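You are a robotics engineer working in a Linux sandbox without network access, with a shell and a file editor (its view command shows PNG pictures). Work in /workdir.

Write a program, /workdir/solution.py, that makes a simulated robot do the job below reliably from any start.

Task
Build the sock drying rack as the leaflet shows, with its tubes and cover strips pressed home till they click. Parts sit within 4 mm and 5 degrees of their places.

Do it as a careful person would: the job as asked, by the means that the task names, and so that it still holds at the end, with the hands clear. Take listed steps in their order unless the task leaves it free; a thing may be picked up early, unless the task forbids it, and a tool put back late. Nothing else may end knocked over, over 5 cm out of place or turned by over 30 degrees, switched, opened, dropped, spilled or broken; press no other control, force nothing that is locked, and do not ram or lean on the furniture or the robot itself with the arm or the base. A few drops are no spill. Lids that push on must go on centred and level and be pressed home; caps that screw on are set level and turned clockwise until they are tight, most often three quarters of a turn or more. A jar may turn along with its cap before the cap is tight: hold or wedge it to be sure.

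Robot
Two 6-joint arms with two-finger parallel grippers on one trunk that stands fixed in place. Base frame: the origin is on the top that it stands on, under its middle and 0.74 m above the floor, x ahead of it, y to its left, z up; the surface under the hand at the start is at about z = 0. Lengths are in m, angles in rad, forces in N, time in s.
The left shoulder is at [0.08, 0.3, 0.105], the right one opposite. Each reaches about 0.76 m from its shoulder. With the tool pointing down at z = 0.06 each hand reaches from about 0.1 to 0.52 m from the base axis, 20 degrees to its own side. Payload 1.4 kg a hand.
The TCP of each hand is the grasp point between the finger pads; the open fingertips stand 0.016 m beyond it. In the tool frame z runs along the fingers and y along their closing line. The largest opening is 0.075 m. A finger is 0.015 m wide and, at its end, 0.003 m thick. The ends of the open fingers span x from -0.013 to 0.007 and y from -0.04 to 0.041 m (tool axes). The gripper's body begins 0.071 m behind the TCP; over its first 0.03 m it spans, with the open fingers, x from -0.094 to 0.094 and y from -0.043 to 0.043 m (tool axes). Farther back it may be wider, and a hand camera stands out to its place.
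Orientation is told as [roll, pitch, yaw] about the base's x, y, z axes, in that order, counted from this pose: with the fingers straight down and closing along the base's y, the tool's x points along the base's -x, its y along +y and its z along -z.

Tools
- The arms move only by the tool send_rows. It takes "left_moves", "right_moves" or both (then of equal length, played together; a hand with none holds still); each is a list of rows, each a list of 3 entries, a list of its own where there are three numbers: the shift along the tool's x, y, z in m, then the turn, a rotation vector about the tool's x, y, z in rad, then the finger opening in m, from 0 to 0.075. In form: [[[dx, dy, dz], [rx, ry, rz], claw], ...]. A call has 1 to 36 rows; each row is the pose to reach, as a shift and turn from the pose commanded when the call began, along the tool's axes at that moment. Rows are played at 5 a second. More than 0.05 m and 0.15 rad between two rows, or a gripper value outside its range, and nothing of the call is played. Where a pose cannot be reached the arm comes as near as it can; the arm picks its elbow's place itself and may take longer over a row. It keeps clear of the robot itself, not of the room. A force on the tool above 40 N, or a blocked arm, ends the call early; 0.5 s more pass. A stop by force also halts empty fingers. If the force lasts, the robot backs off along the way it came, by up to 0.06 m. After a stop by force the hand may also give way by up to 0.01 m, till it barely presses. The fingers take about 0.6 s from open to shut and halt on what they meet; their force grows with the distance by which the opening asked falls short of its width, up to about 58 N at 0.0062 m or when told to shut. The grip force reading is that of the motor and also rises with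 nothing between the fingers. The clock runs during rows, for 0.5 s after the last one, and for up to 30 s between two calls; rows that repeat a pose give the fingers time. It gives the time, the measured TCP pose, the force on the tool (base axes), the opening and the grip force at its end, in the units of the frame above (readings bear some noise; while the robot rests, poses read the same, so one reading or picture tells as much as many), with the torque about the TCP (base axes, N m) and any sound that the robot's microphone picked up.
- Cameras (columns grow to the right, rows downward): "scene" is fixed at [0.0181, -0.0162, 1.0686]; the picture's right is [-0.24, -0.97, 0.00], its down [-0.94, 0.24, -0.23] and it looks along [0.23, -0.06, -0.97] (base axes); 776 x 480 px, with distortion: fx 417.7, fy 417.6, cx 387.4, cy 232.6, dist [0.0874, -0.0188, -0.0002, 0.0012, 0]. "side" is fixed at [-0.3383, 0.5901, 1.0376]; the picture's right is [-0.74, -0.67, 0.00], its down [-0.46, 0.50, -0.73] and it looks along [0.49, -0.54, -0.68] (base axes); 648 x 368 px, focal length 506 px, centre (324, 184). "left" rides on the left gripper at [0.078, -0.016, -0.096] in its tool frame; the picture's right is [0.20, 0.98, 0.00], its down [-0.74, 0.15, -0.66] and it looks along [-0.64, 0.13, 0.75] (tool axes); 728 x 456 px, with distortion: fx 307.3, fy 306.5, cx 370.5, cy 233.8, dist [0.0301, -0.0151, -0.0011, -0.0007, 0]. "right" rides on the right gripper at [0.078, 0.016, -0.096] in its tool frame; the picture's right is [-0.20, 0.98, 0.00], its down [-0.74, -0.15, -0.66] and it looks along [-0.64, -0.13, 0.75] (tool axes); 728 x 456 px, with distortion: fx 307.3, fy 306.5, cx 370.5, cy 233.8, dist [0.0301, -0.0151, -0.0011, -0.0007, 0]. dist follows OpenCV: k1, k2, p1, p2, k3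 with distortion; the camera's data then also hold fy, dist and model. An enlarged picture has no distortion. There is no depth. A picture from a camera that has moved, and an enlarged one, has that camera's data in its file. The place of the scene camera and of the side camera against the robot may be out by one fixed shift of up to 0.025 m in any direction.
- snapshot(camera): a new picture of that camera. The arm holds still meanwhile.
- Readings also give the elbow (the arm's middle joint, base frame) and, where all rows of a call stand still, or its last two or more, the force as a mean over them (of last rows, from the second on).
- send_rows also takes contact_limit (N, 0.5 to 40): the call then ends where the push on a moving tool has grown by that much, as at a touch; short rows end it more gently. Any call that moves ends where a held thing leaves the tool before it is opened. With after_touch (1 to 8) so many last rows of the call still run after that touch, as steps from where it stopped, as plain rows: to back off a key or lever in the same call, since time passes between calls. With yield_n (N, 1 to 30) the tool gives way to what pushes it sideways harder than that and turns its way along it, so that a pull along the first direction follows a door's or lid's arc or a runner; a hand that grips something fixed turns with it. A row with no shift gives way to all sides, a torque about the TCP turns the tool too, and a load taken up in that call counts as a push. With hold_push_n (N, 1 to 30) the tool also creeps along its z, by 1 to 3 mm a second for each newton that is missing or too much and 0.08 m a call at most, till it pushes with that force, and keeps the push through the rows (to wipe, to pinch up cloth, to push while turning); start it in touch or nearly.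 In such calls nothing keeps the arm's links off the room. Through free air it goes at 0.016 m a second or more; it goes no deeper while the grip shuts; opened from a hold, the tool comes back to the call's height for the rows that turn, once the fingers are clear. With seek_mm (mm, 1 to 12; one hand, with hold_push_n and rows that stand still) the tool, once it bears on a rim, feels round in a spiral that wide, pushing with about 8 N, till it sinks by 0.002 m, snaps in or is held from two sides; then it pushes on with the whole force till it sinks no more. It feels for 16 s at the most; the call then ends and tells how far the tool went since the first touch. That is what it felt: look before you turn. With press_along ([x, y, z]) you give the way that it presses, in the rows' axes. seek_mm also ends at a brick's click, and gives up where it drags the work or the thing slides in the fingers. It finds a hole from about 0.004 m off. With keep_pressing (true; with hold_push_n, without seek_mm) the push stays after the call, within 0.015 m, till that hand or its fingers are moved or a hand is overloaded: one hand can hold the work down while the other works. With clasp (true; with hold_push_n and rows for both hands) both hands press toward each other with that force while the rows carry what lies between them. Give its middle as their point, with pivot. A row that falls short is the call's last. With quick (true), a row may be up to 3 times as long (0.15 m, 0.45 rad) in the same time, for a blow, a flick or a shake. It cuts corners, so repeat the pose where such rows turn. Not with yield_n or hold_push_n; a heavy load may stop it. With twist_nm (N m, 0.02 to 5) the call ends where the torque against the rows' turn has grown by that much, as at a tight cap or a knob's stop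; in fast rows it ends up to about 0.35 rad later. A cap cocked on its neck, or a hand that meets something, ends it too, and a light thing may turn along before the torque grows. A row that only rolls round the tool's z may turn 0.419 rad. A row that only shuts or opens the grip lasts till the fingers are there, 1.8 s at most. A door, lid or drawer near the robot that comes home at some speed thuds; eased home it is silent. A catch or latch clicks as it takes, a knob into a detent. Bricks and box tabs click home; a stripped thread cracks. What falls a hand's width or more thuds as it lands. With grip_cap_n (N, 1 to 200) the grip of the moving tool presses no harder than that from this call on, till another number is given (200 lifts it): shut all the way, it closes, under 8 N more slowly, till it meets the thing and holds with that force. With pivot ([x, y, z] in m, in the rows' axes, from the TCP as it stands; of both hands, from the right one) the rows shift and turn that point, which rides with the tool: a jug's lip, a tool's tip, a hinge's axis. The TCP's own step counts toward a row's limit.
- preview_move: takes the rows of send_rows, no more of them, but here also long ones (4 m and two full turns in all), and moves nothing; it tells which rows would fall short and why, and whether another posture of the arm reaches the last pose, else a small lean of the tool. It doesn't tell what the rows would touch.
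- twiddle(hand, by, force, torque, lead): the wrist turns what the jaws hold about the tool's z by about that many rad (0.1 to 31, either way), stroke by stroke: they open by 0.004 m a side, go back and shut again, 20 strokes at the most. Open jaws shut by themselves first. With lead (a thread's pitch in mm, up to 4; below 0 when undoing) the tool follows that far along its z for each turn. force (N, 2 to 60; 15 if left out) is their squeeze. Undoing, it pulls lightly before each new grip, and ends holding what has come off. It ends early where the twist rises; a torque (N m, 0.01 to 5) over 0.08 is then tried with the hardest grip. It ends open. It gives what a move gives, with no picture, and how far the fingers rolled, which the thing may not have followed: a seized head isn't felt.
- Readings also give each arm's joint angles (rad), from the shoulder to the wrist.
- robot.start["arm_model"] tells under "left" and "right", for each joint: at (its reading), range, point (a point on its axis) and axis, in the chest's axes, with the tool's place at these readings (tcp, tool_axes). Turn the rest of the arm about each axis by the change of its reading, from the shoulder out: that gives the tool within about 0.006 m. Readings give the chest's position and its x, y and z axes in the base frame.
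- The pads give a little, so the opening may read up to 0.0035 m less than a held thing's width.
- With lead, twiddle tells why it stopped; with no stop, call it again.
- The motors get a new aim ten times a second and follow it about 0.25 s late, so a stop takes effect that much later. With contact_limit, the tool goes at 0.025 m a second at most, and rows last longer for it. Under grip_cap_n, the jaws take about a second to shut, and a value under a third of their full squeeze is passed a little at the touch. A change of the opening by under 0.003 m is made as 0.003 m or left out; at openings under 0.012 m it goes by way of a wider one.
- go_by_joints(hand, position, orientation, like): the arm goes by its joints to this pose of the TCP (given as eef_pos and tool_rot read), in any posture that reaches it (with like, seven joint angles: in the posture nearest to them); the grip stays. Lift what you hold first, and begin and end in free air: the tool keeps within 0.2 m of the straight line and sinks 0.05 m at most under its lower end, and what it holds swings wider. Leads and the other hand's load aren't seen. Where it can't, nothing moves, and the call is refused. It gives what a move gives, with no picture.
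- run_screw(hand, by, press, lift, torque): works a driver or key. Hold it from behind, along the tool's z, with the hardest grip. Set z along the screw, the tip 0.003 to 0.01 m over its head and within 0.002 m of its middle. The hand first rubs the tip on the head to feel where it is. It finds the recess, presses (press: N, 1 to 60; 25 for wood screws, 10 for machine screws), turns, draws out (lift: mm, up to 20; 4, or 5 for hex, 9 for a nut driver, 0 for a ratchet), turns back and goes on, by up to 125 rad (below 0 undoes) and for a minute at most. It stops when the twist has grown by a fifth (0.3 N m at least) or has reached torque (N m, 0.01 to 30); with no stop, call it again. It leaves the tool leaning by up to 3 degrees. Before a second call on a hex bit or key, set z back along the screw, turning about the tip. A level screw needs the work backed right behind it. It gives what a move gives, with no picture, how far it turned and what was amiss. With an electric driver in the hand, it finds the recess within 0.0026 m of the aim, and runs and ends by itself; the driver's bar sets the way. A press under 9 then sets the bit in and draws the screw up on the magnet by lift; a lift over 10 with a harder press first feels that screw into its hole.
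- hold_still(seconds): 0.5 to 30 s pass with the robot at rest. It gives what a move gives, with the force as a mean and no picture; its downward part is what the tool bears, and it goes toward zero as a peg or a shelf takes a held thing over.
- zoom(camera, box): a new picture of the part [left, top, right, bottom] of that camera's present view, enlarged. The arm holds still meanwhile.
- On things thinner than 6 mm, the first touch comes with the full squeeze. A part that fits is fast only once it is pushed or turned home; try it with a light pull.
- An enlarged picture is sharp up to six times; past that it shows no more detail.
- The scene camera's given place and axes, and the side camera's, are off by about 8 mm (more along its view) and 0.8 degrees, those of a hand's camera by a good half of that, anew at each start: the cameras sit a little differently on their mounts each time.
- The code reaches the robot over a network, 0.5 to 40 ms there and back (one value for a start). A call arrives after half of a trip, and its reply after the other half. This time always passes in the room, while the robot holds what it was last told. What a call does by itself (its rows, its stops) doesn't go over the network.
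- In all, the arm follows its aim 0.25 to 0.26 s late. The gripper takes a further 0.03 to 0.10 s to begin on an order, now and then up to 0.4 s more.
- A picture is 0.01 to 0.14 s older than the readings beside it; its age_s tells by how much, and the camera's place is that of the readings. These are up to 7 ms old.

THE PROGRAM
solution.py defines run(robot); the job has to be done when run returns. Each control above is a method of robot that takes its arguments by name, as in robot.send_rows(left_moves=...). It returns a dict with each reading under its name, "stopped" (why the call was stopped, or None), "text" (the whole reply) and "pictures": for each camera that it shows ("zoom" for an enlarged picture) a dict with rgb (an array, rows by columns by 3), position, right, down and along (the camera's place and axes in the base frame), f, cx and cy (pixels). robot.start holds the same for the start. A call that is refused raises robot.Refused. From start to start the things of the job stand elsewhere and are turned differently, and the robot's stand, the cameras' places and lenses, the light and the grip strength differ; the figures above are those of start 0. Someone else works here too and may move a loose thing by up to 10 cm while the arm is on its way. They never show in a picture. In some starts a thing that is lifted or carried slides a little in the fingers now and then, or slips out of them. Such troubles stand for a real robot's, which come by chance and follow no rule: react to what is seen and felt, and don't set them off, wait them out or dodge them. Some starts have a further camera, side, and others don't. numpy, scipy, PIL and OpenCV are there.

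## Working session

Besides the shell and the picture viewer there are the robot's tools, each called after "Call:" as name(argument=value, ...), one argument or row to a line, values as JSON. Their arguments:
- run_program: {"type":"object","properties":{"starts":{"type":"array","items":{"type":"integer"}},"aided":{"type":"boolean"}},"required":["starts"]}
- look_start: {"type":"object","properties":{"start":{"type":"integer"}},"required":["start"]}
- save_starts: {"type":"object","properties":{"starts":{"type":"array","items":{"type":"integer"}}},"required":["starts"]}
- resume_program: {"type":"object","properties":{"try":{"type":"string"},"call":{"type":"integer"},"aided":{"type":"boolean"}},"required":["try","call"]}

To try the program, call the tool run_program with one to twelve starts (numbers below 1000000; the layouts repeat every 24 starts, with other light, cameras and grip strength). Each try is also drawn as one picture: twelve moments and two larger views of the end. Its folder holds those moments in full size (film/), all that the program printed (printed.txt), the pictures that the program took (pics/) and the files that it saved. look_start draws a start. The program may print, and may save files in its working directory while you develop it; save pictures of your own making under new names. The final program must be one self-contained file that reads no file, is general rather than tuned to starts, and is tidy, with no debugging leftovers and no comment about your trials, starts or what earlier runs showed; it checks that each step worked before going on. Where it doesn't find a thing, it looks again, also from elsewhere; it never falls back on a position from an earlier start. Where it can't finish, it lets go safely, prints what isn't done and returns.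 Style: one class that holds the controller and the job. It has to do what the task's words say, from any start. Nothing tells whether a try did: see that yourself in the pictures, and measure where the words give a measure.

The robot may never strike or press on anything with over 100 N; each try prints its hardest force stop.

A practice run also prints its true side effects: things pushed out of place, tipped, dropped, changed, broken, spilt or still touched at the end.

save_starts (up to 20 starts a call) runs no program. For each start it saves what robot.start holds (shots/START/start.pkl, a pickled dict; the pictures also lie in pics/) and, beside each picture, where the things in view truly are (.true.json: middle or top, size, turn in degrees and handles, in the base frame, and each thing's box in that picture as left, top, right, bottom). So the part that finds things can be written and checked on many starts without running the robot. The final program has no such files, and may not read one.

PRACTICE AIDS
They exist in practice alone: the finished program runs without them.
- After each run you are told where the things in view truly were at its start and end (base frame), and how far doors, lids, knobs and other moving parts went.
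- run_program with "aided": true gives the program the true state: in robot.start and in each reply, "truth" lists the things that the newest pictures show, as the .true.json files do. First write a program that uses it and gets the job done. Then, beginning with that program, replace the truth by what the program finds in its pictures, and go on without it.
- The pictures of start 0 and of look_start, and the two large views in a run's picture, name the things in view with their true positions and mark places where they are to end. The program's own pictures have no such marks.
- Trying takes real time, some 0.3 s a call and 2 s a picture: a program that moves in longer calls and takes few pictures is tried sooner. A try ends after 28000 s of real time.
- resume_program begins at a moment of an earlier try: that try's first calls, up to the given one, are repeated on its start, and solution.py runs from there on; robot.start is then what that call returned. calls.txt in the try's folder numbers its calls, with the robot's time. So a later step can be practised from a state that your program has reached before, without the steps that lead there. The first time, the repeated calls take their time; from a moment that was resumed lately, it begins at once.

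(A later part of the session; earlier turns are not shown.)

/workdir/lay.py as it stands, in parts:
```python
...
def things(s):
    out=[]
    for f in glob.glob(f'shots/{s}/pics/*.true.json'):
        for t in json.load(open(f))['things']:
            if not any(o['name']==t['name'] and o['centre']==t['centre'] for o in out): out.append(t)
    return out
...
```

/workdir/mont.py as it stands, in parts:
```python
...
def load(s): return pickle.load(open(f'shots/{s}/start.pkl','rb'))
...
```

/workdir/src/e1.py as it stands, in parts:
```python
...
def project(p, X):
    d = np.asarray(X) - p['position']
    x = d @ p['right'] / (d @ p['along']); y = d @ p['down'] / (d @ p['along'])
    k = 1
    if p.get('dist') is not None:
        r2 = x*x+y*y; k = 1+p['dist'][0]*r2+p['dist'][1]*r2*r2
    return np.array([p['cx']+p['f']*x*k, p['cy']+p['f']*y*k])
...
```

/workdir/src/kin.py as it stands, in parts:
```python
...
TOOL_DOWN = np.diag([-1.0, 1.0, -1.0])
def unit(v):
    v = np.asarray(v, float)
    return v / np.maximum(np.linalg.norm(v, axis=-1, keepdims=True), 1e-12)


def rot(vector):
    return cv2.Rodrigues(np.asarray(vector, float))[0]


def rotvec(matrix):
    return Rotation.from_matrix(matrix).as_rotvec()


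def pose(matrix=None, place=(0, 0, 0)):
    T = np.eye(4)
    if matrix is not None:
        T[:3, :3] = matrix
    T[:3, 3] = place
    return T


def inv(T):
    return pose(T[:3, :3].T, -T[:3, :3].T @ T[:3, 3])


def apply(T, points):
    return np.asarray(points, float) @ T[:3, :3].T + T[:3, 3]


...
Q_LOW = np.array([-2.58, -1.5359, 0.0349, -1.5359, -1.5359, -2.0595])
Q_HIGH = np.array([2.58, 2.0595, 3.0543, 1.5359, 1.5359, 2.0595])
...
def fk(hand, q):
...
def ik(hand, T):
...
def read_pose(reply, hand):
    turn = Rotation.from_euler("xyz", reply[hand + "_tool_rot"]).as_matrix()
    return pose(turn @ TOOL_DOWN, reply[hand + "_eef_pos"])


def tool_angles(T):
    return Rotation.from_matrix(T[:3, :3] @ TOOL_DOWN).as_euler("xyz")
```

View /workdir/v/a.png

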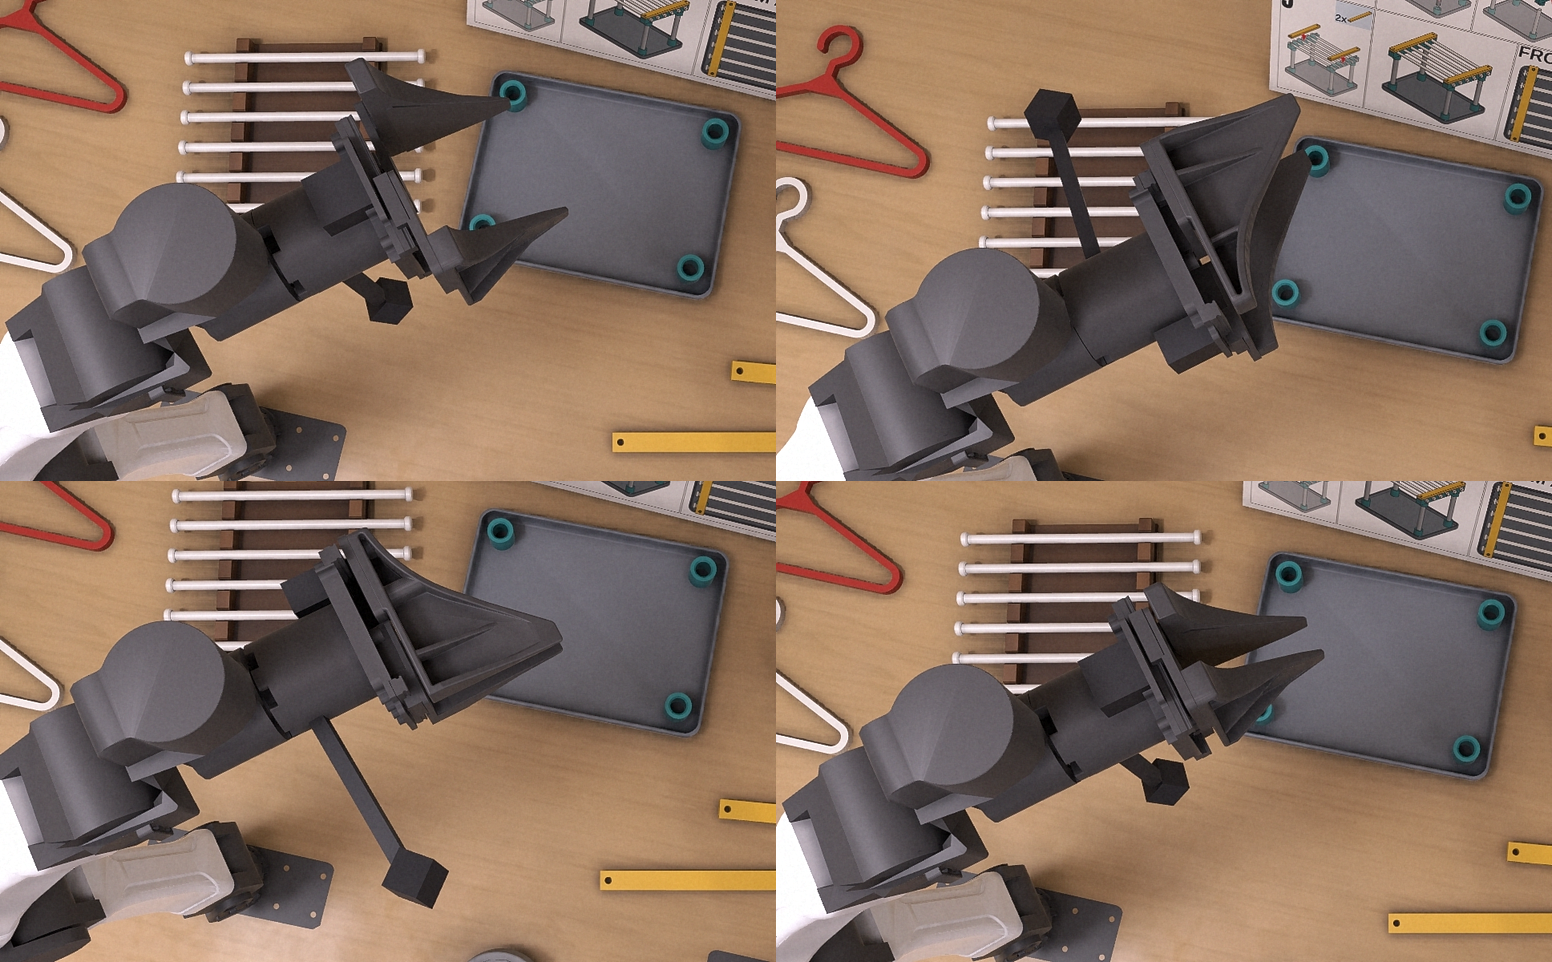

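```bash
cd /workdir; cat > t2.py <<'E'
import sys,json; sys.path.insert(0,'src')
from kin import *
ims=[]
for n,q,y in(('010',[-0.8983,-0.2027,1.0946,0.6777,0,-1.5588],0.0),('013',[-0.897,-0.2016,1.0929,0.679,0.004,-0.0108],None)):
    p=json.load(open(f'runs/005_start17/pics/{n}_zoom.json')); im=cv2.imread(f'runs/005_start17/pics/{n}_zoom.png')
    T=fk('left',q); S=2400
    a,z=np.meshgrid(np.arange(-.14,.14,1/S),np.arange(-.30,.04,1/S))
    X=apply(T,np.stack([a,a*0+y,z],-1) if y is not None else np.stack([a*0-np.clip(-z*.6,0,.044),a,z],-1))-p['position']
    u=p['cx']+p['f']*(X@p['right'])/(X@p['along']);v=p['cy']+p['f']*(X@p['down'])/(X@p['along'])
    o=cv2.remap(im,u.astype('f'),v.astype('f'),1); o=cv2.convertScaleAbs(o,alpha=1.6)
    for k in range(-14,15,2):
        cv2.line(o,(int((k/100+.14)*S),0),(int((k/100+.14)*S),2000),(0,255,0) if k else (0,0,255),1); cv2.putText(o,str(k),(int((k/100+.14)*S),12),0,.4,(255,255,255))
    for k in range(-30,5,2):
        cv2.line(o,(0,int((k/100+.30)*S)),(2000,int((k/100+.30)*S)),(0,255,0) if k else (0,0,255),1); cv2.putText(o,str(k),(0,int((k/100+.30)*S)),0,.4,(255,255,255))
    ims.append(o)
cv2.imwrite('v/a.png',np.hstack(ims))
E
python3 t2.py
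cat > reach.py <<'E'
import sys; sys.path.insert(0,'src')
from kin import *; from lay import things
def grip(p,yaw,t):
    # tool x (camera side) along heading+pi ; t>0 lowers the camera
    return pose(rot([0,0,yaw])@rot([0,-t,0])@TOOL_DOWN,p)
def ok(h,T,m=0.03):
    q=ik(h,T); return q is not None and (q>Q_LOW+m).all() and (q<Q_HIGH-m).all() and q[2]>0.45
TS=list(range(-35,41,5))
def tilts(h,p,yaw,zs):
    return [t for t in TS if any(all(ok(h,grip([p[0],p[1],z],yaw+f,np.radians(t))) for z in zs) for f in (0,np.pi))]
def sh(l): return ''.join('#' if t in l else ('|' if t==0 else '.') for t in TS)
if __name__=='__main__':
  for s in range(24):
    T=things(s); b=[t for t in T if t['name']=='rack base'][0]; a=np.radians(b['yaw']); c=np.array(b['centre'][:2]); u=np.array([np.cos(a),np.sin(a)]); v=np.array([-u[1],u[0]])
    for h in('left','right'):
        o=f'{s:2d}{h[0]} P '+' '.join(sh(tilts(h,c+k*.11*u,a+np.pi/2,(.2,.218))) for k in(-1,1))
        o+=' rodP '+' '.join(sh(tilts(h,c+k*.085*v,a,(.18,.21))) for k in(-1,1))
        o+=' K '+' '.join(sh(tilts(h,t['centre'],np.radians(t['yaw'])+np.pi/2,(.015,.06))) for t in T if t['name'] in('notched rail','cover strip'))
        print(o)
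E
python3 reach.py
```

```text
 0l P .......|........ .......|.......# rodP #......|........ .......|........ K .......|........ .......|........ .......|........ .......|........
 0r P .......|........ .......|........ rodP .......|..###### .......|.####### K ################ ################ ################ ################
 1l P .......|........ .......|........ rodP .......|..###### .......|..###### K .......|.####### .......|.####### .....########### .....###########
 1r P .......|........ .......|........ rodP .......|........ .......|........ K ################ ....############ ################ ....############
 2l P .......|..###### ####...|.....### rodP ####...|....#### .......|..###### K .......|........ .......|........ .......|######## .......|.......#
 2r P .......|...##### .......|......## rodP #####..|....#### .......|........ K ################ ################ ################ ################
 3l P .......|........ .......|........ rodP .......|......## .......|.......# K .......|........ .......|........ .......|........ .......|........
 3r P .......|...##### .......|..###### rodP .......|........ .......|........ K ################ ################ ################ ################
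 4l P ###....|.......# .......|..###### rodP ####...|.....### .......|..###### K .......|......## .......|.......# ....############ .......|......##
 4r P .......|.....### .......|........ rodP .......|........ .......|......## K ################ ################ ..############## ################
 5l P .......|......## .......|........ rodP .......|......## .......|........ K .......|........ .......|........ .......|........ .......|........
 5r P ####...|....#### .......|..###### rodP .......|...##### ####...|....#### K ################ ################ .############### ################
 6l P ###....|......## .......|........ rodP .......|.....### .......|........ K .......|........ .......|........ .......|........ .......|......##
 6r P .......|....#### .......|..###### rodP ####...|...##### .......|........ K ################ ################ ################ ##############..
 7l P .......|...##### .......|........ rodP .......|...##### .......|........ K .......|........ .......|........ .....########### .......|........
 7r P .......|........ .......|..###### rodP .......|..###### ###....|.......# K .......######### ################ ..############## ################
 8l P .......|..###### .......|....#### rodP ###....|..###### ###....|......## K .......|......## .......|.......# ....############ .......|..######
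 8r P .......|........ .......|.....### rodP .......|.....### .......|........ K ################ ################ ..############## ################
 9l P ###....|......## .......|..###### rodP .......|..###### ####...|.....### K .......|........ .......|........ .......|........ .......|.......#
 9r P .......|....#### .......|..###### rodP .......|........ #......|......## K ################ ################ ################ ################
10l P .......|........ .......|........ rodP .......|........ .......|........ K .......|........ .......|........ .......|........ .......|........
10r P .......|..###### ##.....|...##### rodP .......|........ .......|........ K .....########### .......|..###### ....############ .....###########
11l P .......|........ .......|.......# rodP .......|........ .......|........ K .......|........ .......|........ .......|........ .......|........
11r P .......|........ .......|........ rodP .......|..###### .......|..###### K .......|........ ....############ ...############# .###############
12l P .......|........ .......|........ rodP .......|........ .......|........ K .......|........ .......|........ .......|........ .......|........
12r P .......|..###### .......|..###### rodP .......|........ .......|........ K .....########### .......######### ...############# .###############
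13l P .......|........ .......|........ rodP .......|..###### .......|.####### K .......|..###### ....############ ......########## .......|........
13r P .......|........ .......|........ rodP .......|........ .......|........ K ################ ...############# ..############## .......|........
14l P .......|........ .......|........ rodP .......|........ .......|........ K .......|........ .......|........ .......|........ .......|........
14r P .......|........ .......|........ rodP .......|..###### .......|..###### K ...############# .......|....#### .....########### .....###########
15l P .......|........ .......|........ rodP .......|........ .......|........ K .......|........ .......|........ .......|........ .......|........
15r P .......|..###### .......|..###### rodP .......|........ .......|........ K .############### .......|..###### .....########### .....###########
16l P .......|...##### ###....|.....### rodP .......|..###### #####..|...##### K .......|.....### .......|......## .......######### .......|...#####
16r P .......|........ ####...|....#### rodP .......|...##### .......|......## K ################ ################ ################ ################
17l P .......|....#### .......|........ rodP .......|....#### .......|........ K .......|........ .......|........ .......|.####### .......|.......#
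17r P .......|........ .......|...##### rodP .......|....#### .......|........ K ################ ################ ################ ################
18l P #......|........ .......|........ rodP .......|........ .......|........ K .......|........ .......|........ .......|........ .......|........
18r P ##.....|...##### .......|..###### rodP .......|........ .......|........ K ################ ################ ......########## ###....|.....###
19l P .......|........ .......|........ rodP .......|........ .......|........ K .......|........ .......|........ .......|........ .......|........
19r P .......|........ .......|........ rodP .......|..###### .......|.####### K ################ ......########## ################ ################
20l P .......|........ .......|........ rodP .......|...##### .......|..###### K .......|........ .......|........ .......|........ .......|........
20r P ###....|...##### .......|........ rodP .......|....#### .......|..###### K ################ ################ #############... ################
21l P #......|....#### .......|........ rodP .......|...##### .......|..###### K .......|........ .......|..###### ...############# .......|########
21r P .......|.......# .......|........ rodP .......|.......# .......|........ K #####..|......## ################ ...############# ################
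22l P .......|..###### .......|....#### rodP ###....|..###### ###....|......## K .......|..###### .......|.....### ################ .......|........
22r P .......|........ .......|.....### rodP .......|.....### .......|........ K ################ ################ ################ ...#############
23l P .......|..###### .......|......## rodP #......|...##### ##.....|........ K .......|........ ...############# .......|....#### .......|........
23r P .......|........ ####...|....#### rodP .......|...##### .......|.....### K .......|........ ....############ ################ ################
```

View /workdir/v/a.png

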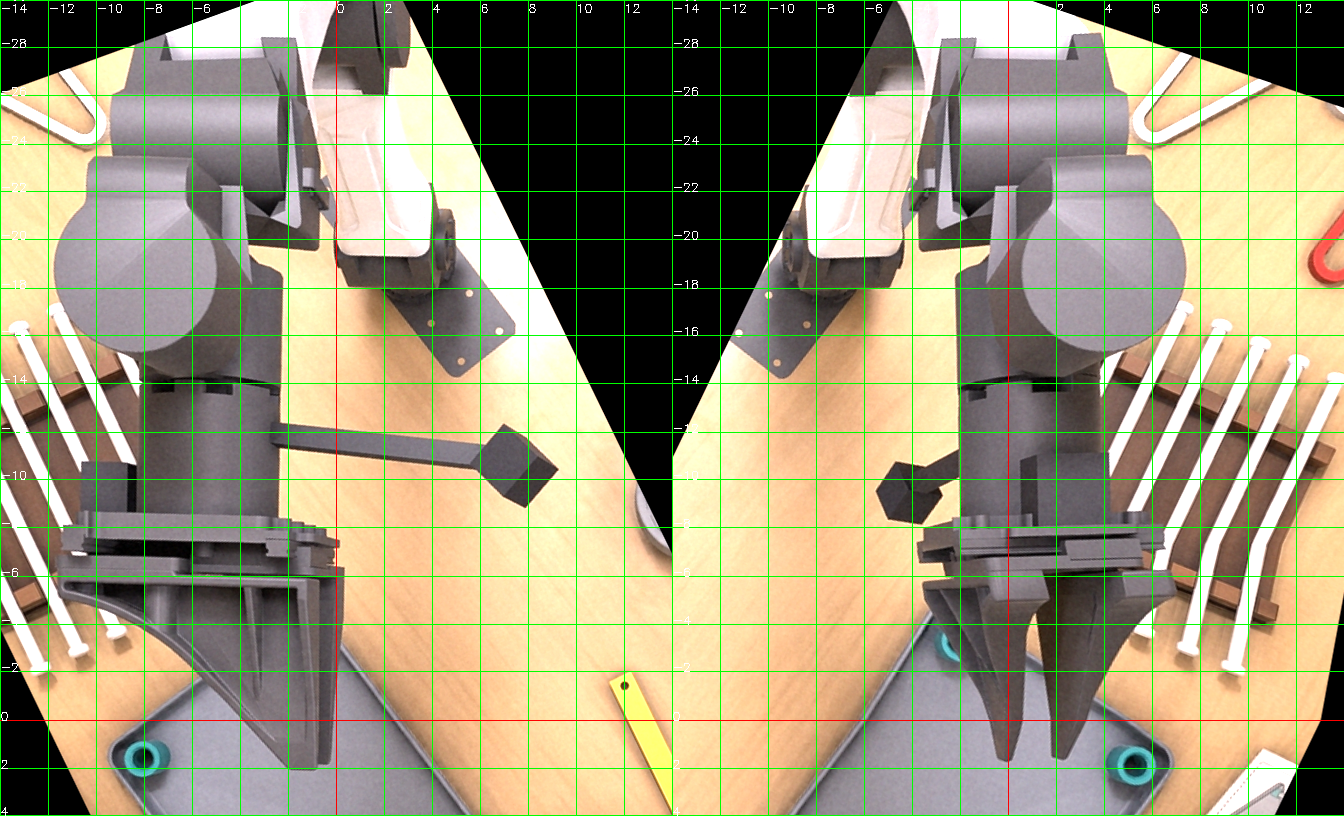

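```bash
cd /workdir
cat > src/e2.py <<'E'

import os, pickle, time
np.set_printoptions(precision=4,suppress=True,linewidth=160)
def campose(p): return pose(np.array([p['right'],p['down'],p['along']]).T,p['position'])
GP=np.array([[0,.04,.02],[0,-.04,.02],[-.1,.05,-.05],[-.1,-.05,-.05],[.1,0,-.1],[.085,0,-.085],[-.044,0,-.2]])
def run(robot):
    rng=np.random.default_rng(0)
    tr=robot.start['truth']; log=[]
    pickle.dump(robot.start,open('start.pkl','wb'))
    b=[t for t in tr if t['name']=='rack base'][0]
    park={'left':[1.2,-0.3,1.2,1.3,0,0],'right':[-1.2,-0.3,1.2,1.3,0,0]}
    def go(h,T): return robot.go_by_joints(hand=h, position=T[:3,3].tolist(), orientation=tool_angles(T).tolist())
    for h in park:
        robot.send_rows(**{h+'_moves':[[[0,0,-.03*i],[0,-.1*i,0],.075] for i in range(1,6)]})
        go(h,fk(h,park[h]))
    log.append(('scene',None,robot.snapshot(camera='scene')))
    for h in ('left','right'):
        X=inv(read_pose(robot.start,h))@campose(robot.start['pictures'][h])
        targets=[(b['centre'],.25,.42,.13)]*22
        for t in tr:
            if h=='right' and t['name'] in('notched rail','cover strip'): targets+=[(t['centre'],.16,.25,.1)]*2
        if h=='left': targets+=[([t for t in tr if t['name']=='drying rod'][2]['centre'],.2,.25,.1)]*3
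        for c,d0,d1,zmin in targets:
            for k in range(20000):
                el=rng.uniform(.5,1.5); az=rng.uniform(-np.pi,np.pi)
                al=np.array([np.cos(az)*np.cos(el),np.sin(az)*np.cos(el),-np.sin(el)])
                ri=unit(np.cross(al,rng.normal(size=3)))
                C=pose(np.array([ri,np.cross(al,ri),al]).T@rot([-.3,0,0]),np.array(c)-al*rng.uniform(d0,d1))
                T=C@inv(X); q=ik(h,T)
                if q is None or (q<Q_LOW+.08).any() or (q>Q_HIGH-.08).any() or q[2]<.5 or q[1]<-.6: continue
                P=apply(T,GP)
                if P[:,2].min()<zmin or P[:,0].max()>.5 or P[:,0].min()<.14: continue
                if h=='right' and ((P[:,0]>.38)&(P[:,2]<.26)).any(): continue
                try: r=go(h,T)
                except robot.Refused as e: print(e); continue
                s=robot.snapshot(camera=h); s['move']=r
                log.append((h,q,s)); print(h,q,ik(h,read_pose(r,h))-q, r['stopped'])
                break
        T=pose(rot([0,-.5,0])@TOOL_DOWN,[.35,.2 if h=='left' else -.15,.22]); r=go(h,T)
        for st in [[0,0,0]]*2+[[.001,0,0]]*6+[[-.001,0,0]]*6+[[0,.001,0]]*6+[[0,-.001,0]]*6+[[0,0,.001]]*6+[[0,0,-.001]]*6:
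            r=robot.send_rows(**{h+'_moves':[[(T[:3,:3].T@st).tolist(),[0,0,0],.075]]}); T[:3,3]+=st
            M=read_pose(r,h); print(st,(T[:3,3])*1000,(M[:3,3]-T[:3,3])*1000,(ik(h,M)-ik(h,T))*1000,r[h+'_ft_force'])
        go(h,fk(h,park[h]))
    print(s['text'])
    pickle.dump(log, open('log.pkl','wb'))
E
cat src/kin.py src/e2.py > solution.py
```

```text
(no output)
```

Call:
run_program(
  starts=[17],
  aided=true,
)

```text
start 17: the program ran to its end; ended at 147 s after 195 calls; force stops 0; side effects: none; picture: runs/006_start17/film.png
truly, at the start (base frame, m): rack base middle [0.405, -0.004, 0.017], turned -89.0 degrees; notched rail middle [0.325, -0.43, 0.024], turned -177.0 degrees; notched rail middle [0.394, -0.33, 0.024], turned 9.0 degrees; drying rod middle [0.308, 0.307, 0.023], turned -77.0 degrees; drying rod middle [0.341, 0.315, 0.023], turned -77.0 degrees; drying rod middle [0.374, 0.322, 0.023], turned -77.0 degrees; drying rod middle [0.407, 0.33, 0.023], turned -77.0 degrees; drying rod middle [0.44, 0.337, 0.023], turned -77.0 degrees; drying rod middle [0.473, 0.345, 0.023], turned -77.0 degrees; upright tube middle [0.488, -0.258, 0.085], turned -92.0 degrees; upright tube middle [0.485, -0.318, 0.085], turned -92.0 degrees; upright tube middle [0.483, -0.378, 0.085], turned -92.0 degrees; upright tube middle [0.48, -0.438, 0.085], turned -92.0 degrees; cover strip middle [0.161, -0.18, 0.005], turned -168.0 degrees; cover strip middle [0.251, -0.289, 0.005], turned 7.0 degrees; rod rest middle [0.391, 0.326, 0.013], turned -77.0 degrees
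truly, at the end (base frame, m): rack base middle [0.405, -0.004, 0.017], turned -89.0 degrees; notched rail middle [0.325, -0.43, 0.024], turned -177.0 degrees; notched rail middle [0.394, -0.33, 0.024], turned 9.0 degrees; drying rod middle [0.308, 0.307, 0.023], turned -77.0 degrees; drying rod middle [0.341, 0.315, 0.023], turned -77.0 degrees; drying rod middle [0.374, 0.322, 0.023], turned -77.0 degrees; drying rod middle [0.407, 0.33, 0.023], turned -77.0 degrees; drying rod middle [0.44, 0.337, 0.023], turned -77.0 degrees; drying rod middle [0.473, 0.345, 0.023], turned -77.0 degrees; upright tube middle [0.488, -0.258, 0.085], turned -92.0 degrees; upright tube middle [0.485, -0.318, 0.085], turned -92.0 degrees; upright tube middle [0.483, -0.378, 0.085], turned -92.0 degrees; upright tube middle [0.48, -0.438, 0.085], turned -92.0 degrees; cover strip middle [0.161, -0.18, 0.005], turned -168.0 degrees; cover strip middle [0.251, -0.289, 0.005], turned 7.0 degrees; small hanger middle [0.262, 0.675, 0.005], turned -90.0 degrees
2, -1.0, -1.8]
[0, 0.001, 0] [ 350. -145.  220.] [-4.4 -2.6 -2.5] [ -8.177   -8.6976  14.3374   7.5171 -18.4993  -8.3713] [-0.8, -1.8, -1.7]
[0, 0.001, 0] [ 350. -144.  220.] [-4.8 -3.  -2.5] [ -7.9488 -12.636   18.9386   4.6408 -18.2504 -12.2313] [-1.6, -2.4, -2.1]
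[0, -0.001, 0] [ 350. -145.  220.] [-4.8 -2.  -2.5] [ -5.0595 -10.4097  16.5754   5.466  -17.0356  -9.5208] [-2.0, -1.7, -2.2]
[0, -0.001, 0] [ 350. -146.  220.] [-4.7 -1.1 -2.4] [ -2.1433  -7.466   13.0102   7.2633 -14.9259  -6.6718] [-1.2, -1.5, -2.4]
[0, -0.001, 0] [ 350. -147.  220.] [-4.6 -0.3 -2.3] [  0.2251  -4.9594   9.9135   8.8654 -13.1015  -2.5756] [-1.4, -2.1, -2.9]
[0, -0.001, 0] [ 350. -148.  220.] [-4.2  0.4 -2.3] [  1.5454  -2.1753   7.0495   9.2723 -12.5237  -1.3442] [0.0, 0.0, -0.4]
[0, -0.001, 0] [ 350. -149.  220.] [-4.   1.  -2.2] [  3.1683   0.1868   4.1311  10.6666 -11.0007   2.0482] [-0.8, -0.9, -1.5]
[0, -0.001, 0] [ 350. -150.  220.] [-3.9  1.6 -2.2] [ 4.8679  1.9453  2.2746 11.3928 -9.8539  4.5716] [-0.2, -0.3, -1.1]
[0, 0, 0.001] [ 350. -150.  221.] [-3.8  1.5 -3.2] [  4.3949   0.6727   7.7849   7.0495 -10.0477   4.1273] [-1.4, 1.0, -0.3]
[0, 0, 0.001] [ 350. -150.  222.] [-3.8  1.5 -4.1] [  4.3949  -0.5802  12.8498   3.2374 -10.0477   4.1273] [-1.9, -0.9, -2.0]
[0, 0, 0.001] [ 350. -150.  223.] [-3.8  1.6 -5. ] [ 5.2852 -3.328  19.9601 -2.7423 -8.7398  4.5264] [-2.0, 0.4, -2.8]
[0, 0, 0.001] [ 350. -150.  224.] [-3.6  1.4 -5.9] [ 4.3385 -4.4285 24.9166 -6.8104 -9.1292  3.6379] [-2.3, -0.7, -3.7]
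[0, 0, 0.001] [ 350. -150.  225.] [-2.9  1.7 -5. ] [  4.2193  -5.9044  24.1975 -10.1914  -8.6437   3.9514] [-2.6, -1.6, -4.4]
[0, 0, 0.001] [ 350. -150.  226.] [-2.   2.3 -4.8] [  3.5472  -5.8627  24.4383 -14.8426 -10.2039   4.0609] [-3.0, -1.3, -3.9]
[0, 0, -0.001] [ 350. -150.  225.] [-1.9  2.4 -3.5] [  3.6627  -3.4505  16.4747  -9.2655 -10.1554   4.1687] [-2.1, -1.7, -2.8]
[0, 0, -0.001] [ 350. -150.  224.] [-1.8  2.4 -2.5] [ 4.0814 -3.3932 12.7343 -7.3058 -9.0369  4.1093] [-2.1, -1.0, -3.0]
[0, 0, -0.001] [ 350. -150.  223.] [-1.8  2.4 -1.4] [ 4.0814 -1.8284  6.4939 -2.6301 -9.0369  4.1093] [-2.2, -0.5, -1.8]
[0, 0, -0.001] [ 350. -150.  222.] [-1.8  2.4 -0.5] [  3.1009  -1.5702   2.595   -0.1756 -11.216    2.9642] [0.6, -0.1, 0.4]
[0, 0, -0.001] [ 350. -150.  221.] [-1.8  2.4  0.5] [ 4.0814  0.8255 -4.2131  5.423  -9.0369  4.1093] [-0.9, 1.0, 0.8]
[0, 0, -0.001] [ 350. -150.  220.] [-1.8  2.3  1.5] [ 3.7872  1.9767 -9.5787  9.5718 -9.1611  3.8346] [0.2, 0.7, 0.2]
taken
```

```bash
cd /workdir; cut -c1-190 runs/006*/printed.txt | head -70
```

```text
left [-1.2116  0.2033  1.3917  1.3905 -0.551   0.2541] [ 0.0022 -0.0157 -0.0125 -0.0226  0.0293 -0.0149] None
left [-0.5032  0.2806  1.3882  1.1868  0.2724 -1.9336] [-0.0009 -0.0174  0.018   0.0227 -0.0442  0.0709] None
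left [-0.4017 -0.0944  1.7636  1.0512  0.3616  1.2465] [-0.0095  0.0183 -0.0137  0.0184 -0.0232 -0.0655] None
left [-0.3691 -0.4638  1.984   0.9589  0.4551 -1.5366] [-0.009   0.0085 -0.0159  0.022  -0.0234  0.0616] None
left [-1.0131  0.1765  1.5153  1.1579 -0.3833  1.5734] [ 0.0059 -0.0156  0.0239 -0.0204  0.0351 -0.0657] None
left [-1.0793  0.3252  1.2931  1.3492 -0.4625  1.2451] [ 0.0049 -0.0209  0.0274 -0.0438  0.0295  0.0487] None
left [-0.9561  0.3298  1.2138  1.382  -0.2881  0.8602] [-0.002  -0.022   0.0173 -0.0221 -0.0396  0.0542] None
left [-0.3204  0.1908  1.5359  1.1365  0.5563 -0.5022] [-0.0013  0.0269 -0.0215  0.0288 -0.0621  0.0783] None
left [-0.456   0.0628  1.7734  0.8704  0.3407 -1.805 ] [ 0.0093  0.0239 -0.0125  0.0284  0.0286  0.0739] None
left [-0.4988  0.5609  1.0072  1.4482  0.2755 -1.7621] [ 0.008  -0.025   0.0328 -0.0497  0.0204 -0.0145] None
left [-0.4049 -0.387   2.13    0.7416  0.4292 -1.0708] [-0.0077  0.0168 -0.0191  0.0509 -0.0239 -0.0337] None
left [-0.2366  0.0914  1.7647  0.9422  0.6531 -1.549 ] [-0.0056 -0.0107  0.0256 -0.0355 -0.038   0.0475] None
left [-0.4142 -0.2993  1.9384  0.9778  0.3099  1.2068] [ 0.0102  0.0171 -0.0223 -0.0131  0.026  -0.0674] None
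left [-1.2002  0.4105  1.3011  1.3635 -0.6271  0.967 ] [-0.0066 -0.0124  0.0205 -0.0359  0.0694  0.0195] None
left [-1.2367  0.1487  1.4406  1.3683 -0.6369  1.3739] [ 0.009   0.0041 -0.0289 -0.0045  0.0165 -0.057 ] None
left [-0.5755  0.0339  1.3438  1.3124  0.2253 -1.7532] [-0.0074  0.0257  0.0169  0.0213 -0.0357  0.0688] None
left [-0.6611  0.      1.5388  1.1898  0.1177 -0.3222] [ 0.011   0.0249 -0.015   0.0236  0.0261 -0.0725] None
left [-0.3077  0.1532  1.3977  1.2927  0.538  -1.3666] [-0.0024 -0.0188  0.0259 -0.028  -0.0498  0.0744] None
left [-0.2905 -0.0224  1.7697  1.038   0.5573  0.3462] [-0.0091  0.0247 -0.0175  0.0287 -0.0202 -0.0759] None
left [-0.4289 -0.3043  2.1257  0.6627  0.3916 -1.4534] [ 0.0103  0.02   -0.0169  0.0316  0.027   0.0737] None
left [-1.0532  0.1231  1.5554  1.1525 -0.4018  0.4416] [ 0.0016 -0.0153  0.0212 -0.0342  0.0469 -0.0752] None
left [-0.5422 -0.2074  1.8949  0.9278  0.2416  0.2759] [-0.0058  0.0083 -0.019   0.0366 -0.0683  0.021 ] None
left [-0.3597 -0.2301  2.1536  1.0227 -0.3834  1.9125] [-0.0064  0.0186 -0.0162 -0.0172  0.0432 -0.0736] None
left [ 0.2168  0.2018  1.5384  1.3637  0.1256 -0.5088] [-0.0061 -0.0191  0.0225 -0.0255 -0.0321  0.0664] None
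left [-0.1248  0.1307  1.6691  1.313  -0.1063  1.232 ] [ 0.0078  0.02   -0.0128  0.0169  0.03   -0.0737] None
[0, 0, 0] [350. 200. 220.] [ -6.    2.5 -10.4] [ 9.4013 11.3271 18.5294 19.735  20.4875 16.2704] [-0.6, 1.5, -2.4]
[0, 0, 0] [350. 200. 220.] [ -5.8   2.5 -10.2] [ 8.6594 11.8756 17.3616 20.1212 18.104  13.8263] [-0.5, 1.3, -1.6]
[0.001, 0, 0] [351. 200. 220.] [-6.2  2.3 -9.9] [ 7.0975  7.3128 21.2898 16.8419 17.0764 13.0399] [0.9, 1.2, -1.2]
[0.001, 0, 0] [352. 200. 220.] [-7.1  2.3 -9.9] [ 5.8576  4.2861 24.013  17.3468 16.5099 11.9186] [-0.6, 2.0, -1.1]
[0.001, 0, 0] [353. 200. 220.] [-7.7  2.2 -9.4] [ 4.2515  1.2421 25.1937 17.5443 15.1551 10.7516] [-1.2, 1.3, -3.3]
[0.001, 0, 0] [354. 200. 220.] [-8.1  1.8 -8.6] [ 2.5922 -1.679  25.3231 17.3686 14.523   7.9465] [-1.8, 1.5, -3.7]
[0.001, 0, 0] [355. 200. 220.] [-8.7  1.5 -7.9] [ 1.4625 -4.8515 25.9049 17.5733 15.2584  7.329 ] [-1.6, 1.8, -3.5]
[0.001, 0, 0] [356. 200. 220.] [-8.8  1.7 -6.8] [ 1.3677 -6.8037 23.921  18.6572 14.2172  7.709 ] [-1.9, 2.2, -3.0]
[-0.001, 0, 0] [355. 200. 220.] [-7.8  1.8 -6.6] [ 3.0489 -3.3144 19.8938 18.9319 14.9682  9.2359] [-2.1, 1.1, -3.6]
[-0.001, 0, 0] [354. 200. 220.] [-6.8  1.6 -6.5] [ 3.8461 -1.6305 18.5222 16.2429 15.6586 10.3027] [-1.6, 0.6, -2.9]
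[-0.001, 0, 0] [353. 200. 220.] [-5.8  1.5 -6.3] [ 4.8582  2.1469 14.2432 16.5784 16.1271 11.2152] [-1.1, 1.2, -2.4]
[-0.001, 0, 0] [352. 200. 220.] [-5.   1.2 -6.3] [ 4.9225  5.29   11.3779 16.2741 16.1948 11.2577] [0.3, 0.9, -1.2]
[-0.001, 0, 0] [351. 200. 220.] [-4.   1.1 -6.2] [ 5.9536  8.9317  7.6676 16.1722 16.6714 12.1879] [0.7, 0.1, 0.3]
[-0.001, 0, 0] [350. 200. 220.] [-3.1  1.  -6.1] [ 6.4195 10.4408  6.4623 13.8609 16.2684 12.903 ] [-0.1, 1.1, -1.1]
[0, 0.001, 0] [350. 201. 220.] [-3.1  0.  -6. ] [ 2.9562 12.0955  4.4683 14.7588 14.7016  9.7643] [0.5, -0.1, 0.2]
[0, 0.001, 0] [350. 202. 220.] [-3.  -0.7 -6. ] [ 0.9826 13.3556  3.2879 14.9836 13.8634  6.212 ] [0.6, -0.4, 0.1]
[0, 0.001, 0] [350. 203. 220.] [-2.9 -1.  -6. ] [-0.0747 14.2455  2.4464 15.2751 12.8899  4.3669] [1.6, 0.2, 0.2]
[0, 0.001, 0] [350. 204. 220.] [-2.9 -1.9 -5.9] [-3.2216 15.7104  0.641  16.1118 11.4516  1.5241] [1.9, -1.1, 1.6]
[0, 0.001, 0] [350. 205. 220.] [-2.4 -2.5 -5.7] [-4.9175 18.7308 -3.0165 17.3213  9.778  -1.8204] [2.0, -1.6, 0.9]
[0, 0.001, 0] [350. 206. 220.] [-2.4 -3.4 -5.7] [-8.0834 20.0434 -4.2583 17.7392  8.3277 -4.6769] [1.9, -2.0, 1.3]
[0, -0.001, 0] [350. 205. 220.] [-2.4 -2.4 -5.6] [-4.5728 18.7086 -3.4083 17.6843  9.9245 -1.5042] [2.0, -1.6, 1.3]
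[0, -0.001, 0] [350. 204. 220.] [-2.4 -1.6 -5.6] [-1.7609 17.5308 -2.2944 17.3066 11.2224  1.0294] [1.5, -0.5, 0.5]
[0, -0.001, 0] [350. 203. 220.] [-2.6 -1.  -5.8] [ 0.2065 15.6108  0.3438 16.1188 12.5845  3.7076] [0.7, -1.2, 0.8]
[0, -0.001, 0] [350. 202. 220.] [-2.7 -0.5 -5.7] [ 2.0758 14.4507  1.0491 15.9652 14.3278  7.2149] [1.6, 0.1, 0.5]
[0, -0.001, 0] [350. 201. 220.] [-3.   0.1 -5.8] [ 3.767  12.3919  3.3765 15.4064 15.1439  8.726 ] [0.6, 0.6, 0.9]
[0, -0.001, 0] [350. 200. 220.] [-3.   0.9 -5.8] [ 6.0999  9.3769  6.7264 12.7624 15.5867 11.1342] [0.9, 1.2, -0.2]
[0, 0, 0.001] [350. 200. 221.] [-3.   0.8 -6.8] [ 5.7557  8.2003 11.9963  8.7206 15.44   10.8186] [0.3, 1.7, -1.1]
[0, 0, 0.001] [350. 200. 222.] [-3.   0.8 -7.7] [ 5.7557  6.9818 16.9007  5.0348 15.44   10.8186] [-0.8, 1.6, -2.4]
[0, 0, 0.001] [350. 200. 223.] [-3.   0.7 -8.5] [ 5.4115  6.0233 21.1491  1.7965 15.2933 10.503 ] [-1.0, 1.2, -3.1]
[0, 0, 0.001] [350. 200. 224.] [-2.   0.5 -7.8] [ 6.6978  5.0118 20.72   -2.7306 17.0781 12.6132] [-1.2, 1.6, -3.3]
[0, 0, 0.001] [350. 200. 225.] [-1.9  0.2 -8.2] [ 5.3589  3.3884 24.4589 -6.5671 15.8575 11.7015] [-2.0, 2.2, -3.6]
[0, 0, 0.001] [350. 200. 226.] [-1.1  0.1 -7.4] [  6.0152   2.1211  23.8096 -10.0497  15.9964  12.2812] [-0.9, 2.1, -3.1]
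[0, 0, -0.001] [350. 200. 225.] [-1.1  0.  -6.3] [ 5.6709  3.8171 17.5882 -5.4731 15.8456 11.9675] [-2.0, 2.6, -2.5]
[0, 0, -0.001] [350. 200. 224.] [-1.1  0.  -5.2] [ 5.6709  5.3452 11.5361 -0.9491 15.8456 11.9675] [-1.2, 1.3, -1.1]
[0, 0, -0.001] [350. 200. 223.] [-1.1  0.  -4.2] [ 5.6709  6.7239  6.0502  3.1581 15.8456 11.9675] [0.8, 1.4, -2.0]
[0, 0, -0.001] [350. 200. 222.] [-1.1 -0.1 -3.1] [ 5.3254  6.3334  2.3711  5.1823 15.5591 11.1135] [0.9, 0.7, 0.5]
[0, 0, -0.001] [350. 200. 221.] [-1.1 -0.1 -2.1] [ 5.3254  7.6778 -3.0671  9.2761 15.5591 11.1135] [1.3, 1.3, 0.3]
[0, 0, -0.001] [350. 200. 220.] [-1.2 -0.1 -1.2] [ 5.1891  8.5353 -7.6342 13.006  15.4991 10.9894] [1.3, 0.2, 1.8]
right [ 0.5214 -0.1575  1.8718  0.8869 -0.2609  0.8978] [-0.0023 -0.0105 -0.0189  0.032   0.0172 -0.0284] None
right [ 1.0664 -0.2281  1.7098  1.2052  0.4508 -1.5928] [-0.0055  0.0144  0.03   -0.033  -0.0336  0.0726] None
right [ 0.446  -0.3609  1.948   0.9942 -0.2321 -1.4682] [ 0.0062  0.0168 -0.0171  0.0351  0.0639 -0.0216] None
right [ 0.0783 -0.4641  2.3409  0.6218 -0.7783  1.5423] [ 0.0091  0.018  -0.0198  0.0294  0.0288 -0.0671] None
right [ 0.3037 -0.2947  1.7736  1.096  -0.4839  1.8551] [-0.0088 -0.0123  0.0173 -0.0532 -0.042  -0.0369] None
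right [ 0.5898  0.148   1.2733  1.3488 -0.1839  1.5346] [-0.0025 -0.0073  0.02   -0.0389 -0.0382  0.0349] None
right [ 0.2753 -0.4615  2.0269  1.0555 -0.4549 -0.4416] [ 0.0051  0.0187 -0.0217  0.0415  0.0265  0.0755] None
```

```bash
cd /workdir; cat > t3.py <<'E'
import sys,pickle; sys.path.insert(0,'src')
from kin import *
np.set_printoptions(precision=4,suppress=True,linewidth=160)
L=pickle.load(open('runs/006_start17/log.pkl','rb'))
def jac(h,q):
    T=fk(h,q);J=np.zeros((6,6))
    for i in range(6):
        d=np.array(q,float);d[i]+=1e-5;U=fk(h,d);J[:3,i]=(U[:3,3]-T[:3,3])/1e-5;J[3:,i]=rotvec(U[:3,:3]@T[:3,:3].T)/1e-5
    return J
def campose(p): return pose(np.array([p['right'],p['down'],p['along']]).T,p['position'])
E=[];U=[];X={'left':[],'right':[]}
for h,q,s in L[1:]:
    r=s['move'];m=ik(h,read_pose(r,h));E.append(m-q);U.append(jac(h,m).T@np.r_[r[h+'_ft_force'],r[h+'_ft_torque']])
    x=inv(read_pose(r,h))@campose(s['pictures'][h]); X[h].append(np.r_[x[:3,3],rotvec(x[:3,:3])])
E=np.array(E);U=np.array(U)
for j in range(6): print(j,np.polyfit(E[:,j],U[:,j],1),np.corrcoef(E[:,j],U[:,j])[0,1])
for h in X: print(np.mean(X[h],0),np.std(X[h],0))
print(s.keys())
ims=[L[i][2]['pictures'][L[i][0]]['rgb'][:,:,::-1] for i in (1,23,48,50,51,52)]
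cv2.imwrite('v/a.png',np.vstack([np.hstack(ims[i:i+2]) for i in (0,2,4)]))
E
python3 t3.py
```

```text
0 [22.3679 -0.0019] 0.3097687256830976
1 [-20.4213   0.1632] -0.6477832471049552
2 [59.0193 -0.0547] 0.9297398308102193
3 [-18.6406  -0.0028] -0.710551826368182
4 [-0.0266  0.0118] -0.006190416028388119
5 [ 0.32   -0.0136] 0.11678527916967536
[ 0.0785 -0.0162 -0.0972 -0.5981 -0.4872  1.3035] [0.0006 0.001  0.0004 0.0026 0.0045 0.0087]
[ 0.0782  0.0162 -0.0971 -0.5141 -0.6331  1.6904] [0.0009 0.0013 0.0007 0.0039 0.0049 0.0072]
dict_keys(['stopped', 'text', 'taken', 'truth', 'pictures', 'move'])
```

View /workdir/v/a.png

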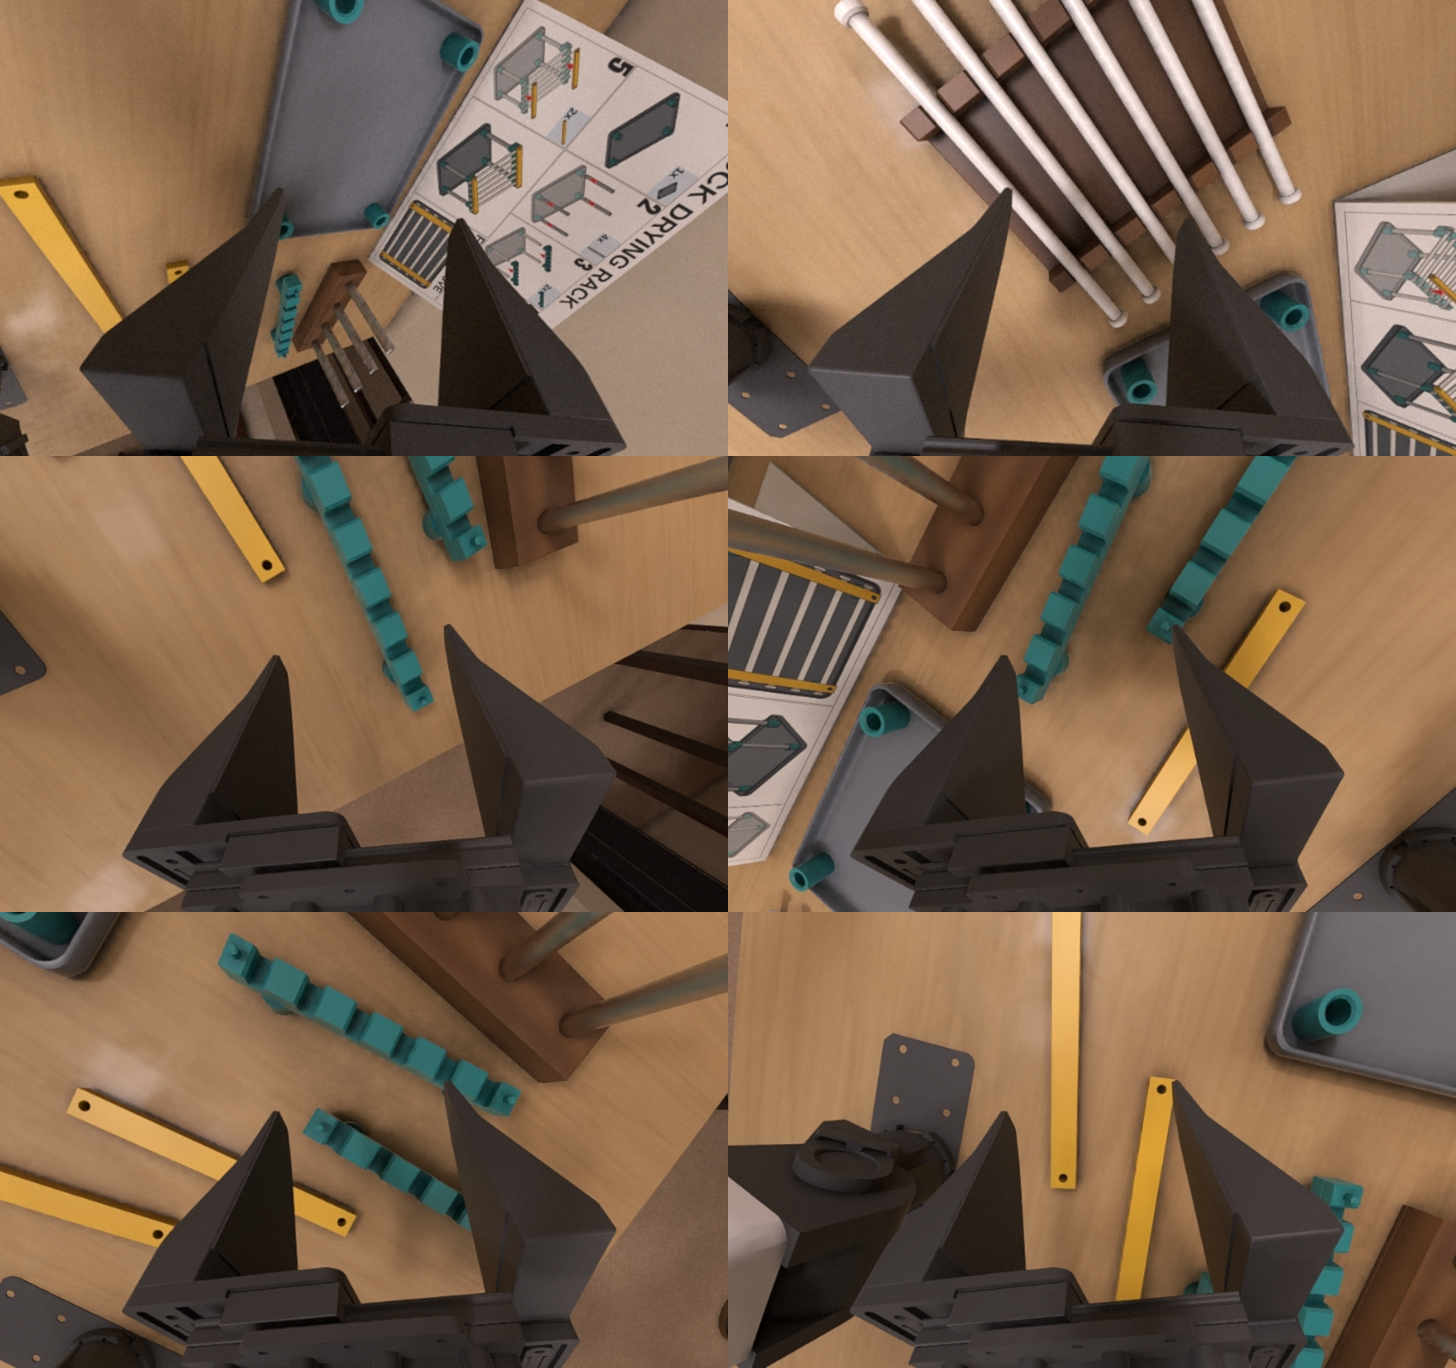

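```bash
cd /workdir
cat >> src/kin.py <<'E'


def jacobian(hand, q):
    T = fk(hand, q)
    J = np.zeros((6, 6))
    for i in range(6):
        U = fk(hand, q + 1e-5 * np.eye(6)[i])
        J[:, i] = np.r_[U[:3, 3] - T[:3, 3], rotvec(U[:3, :3] @ T[:3, :3].T)] / 1e-5
    return J


def camera_pose(picture):
    axes = np.array([picture["right"], picture["down"], picture["along"]]).T
    return pose(rot(rotvec(axes)), picture["position"])
E
python3 - <<'E'
s=open('/workdir/src/e2.py').read()
s=s.replace("s=robot.snapshot(camera=h); s['move']=r","r=robot.hold_still(seconds=.8); s=robot.snapshot(camera=h); s['move']=r")
s=s.replace("; print(h,q,ik(h,read_pose(r,h))-q, r['stopped'])","")
a=s.index("        for st in"); b=s.index("        go(h,fk(h,park[h]))\n    print")
s=s[:a]+'''        cmd=[T]; F=np.array([.008,.018,.02,.02,.02,.013]); q0=ik(h,T)
        def play(qs):
            rows=[]
            for q in qs:
                D=inv(cmd[0])@fk(h,q); rows.append([D[:3,3].tolist(),rotvec(D[:3,:3]).tolist(),.075])
            r=robot.send_rows(**{h+'_moves':rows}); cmd[0]=fk(h,qs[-1]); return r
        def rep(n,r,q):
            M=read_pose(r,h); print(n,r['time'],(M[:3,3]-fk(h,q)[:3,3])*1000,((ik(h,M)-q)*1000).round(1),r['stopped']); return ik(h,M)
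        for rep_,n,a0,a1 in ((1,12,2.5,.8),(1,24,2.5,.8),(2,8,1.7,.7),(2,14,1.7,.7),(3,10,1.5,.7)):
            for t in range(2):
                q=q0+rng.normal(size=6)*.02
                r=play([q]+[q+F*a*(-1)**i*np.array([1,1,-1,1,1,1]) for i,a in enumerate(np.linspace(a0,a1,n)) for _ in range(rep_)]+[q]); m=rep(f'dither{rep_} {n}',r,q)
        for t in range(4):
            q=q0+rng.normal(size=6)*.01
            for it in range(4):
                e=q-m; c=q+np.sign(e)*F*(abs(e)>.0012)*(.8+.12*it)
                m=rep('fb',play([c]*4+[q]),q)
'''+s[b:]
s=s.replace("    log.append(('scene',None,robot.snapshot(camera='scene')))","""    log.append(('scene',None,robot.snapshot(camera='scene')))
    sc=robot.start['pictures']['scene']
    for t in tr:
        if t['name'] in ('drying rod','upright tube') : continue
        d=np.array(t['centre'])-sc['position']; u=sc['cx']+sc['f']*(d@sc['right'])/(d@sc['along']); v=sc['cy']+sc['f']*(d@sc['down'])/(d@sc['along'])
        w=sc['f']/(d@sc['along'])*(.13 if t['size'][0]<.1 else .19)
        try: log.append(('scene',t['name'],robot.zoom(camera='scene',box=[max(0,u-w),max(0,v-w*.8),min(776,u+w),min(480,v+w*.8)])))
        except robot.Refused as e: print(e)""")
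open('/workdir/src/e2.py','w').write(s)
E
cat src/kin.py src/e2.py > solution.py
```

```text
(no output)
```

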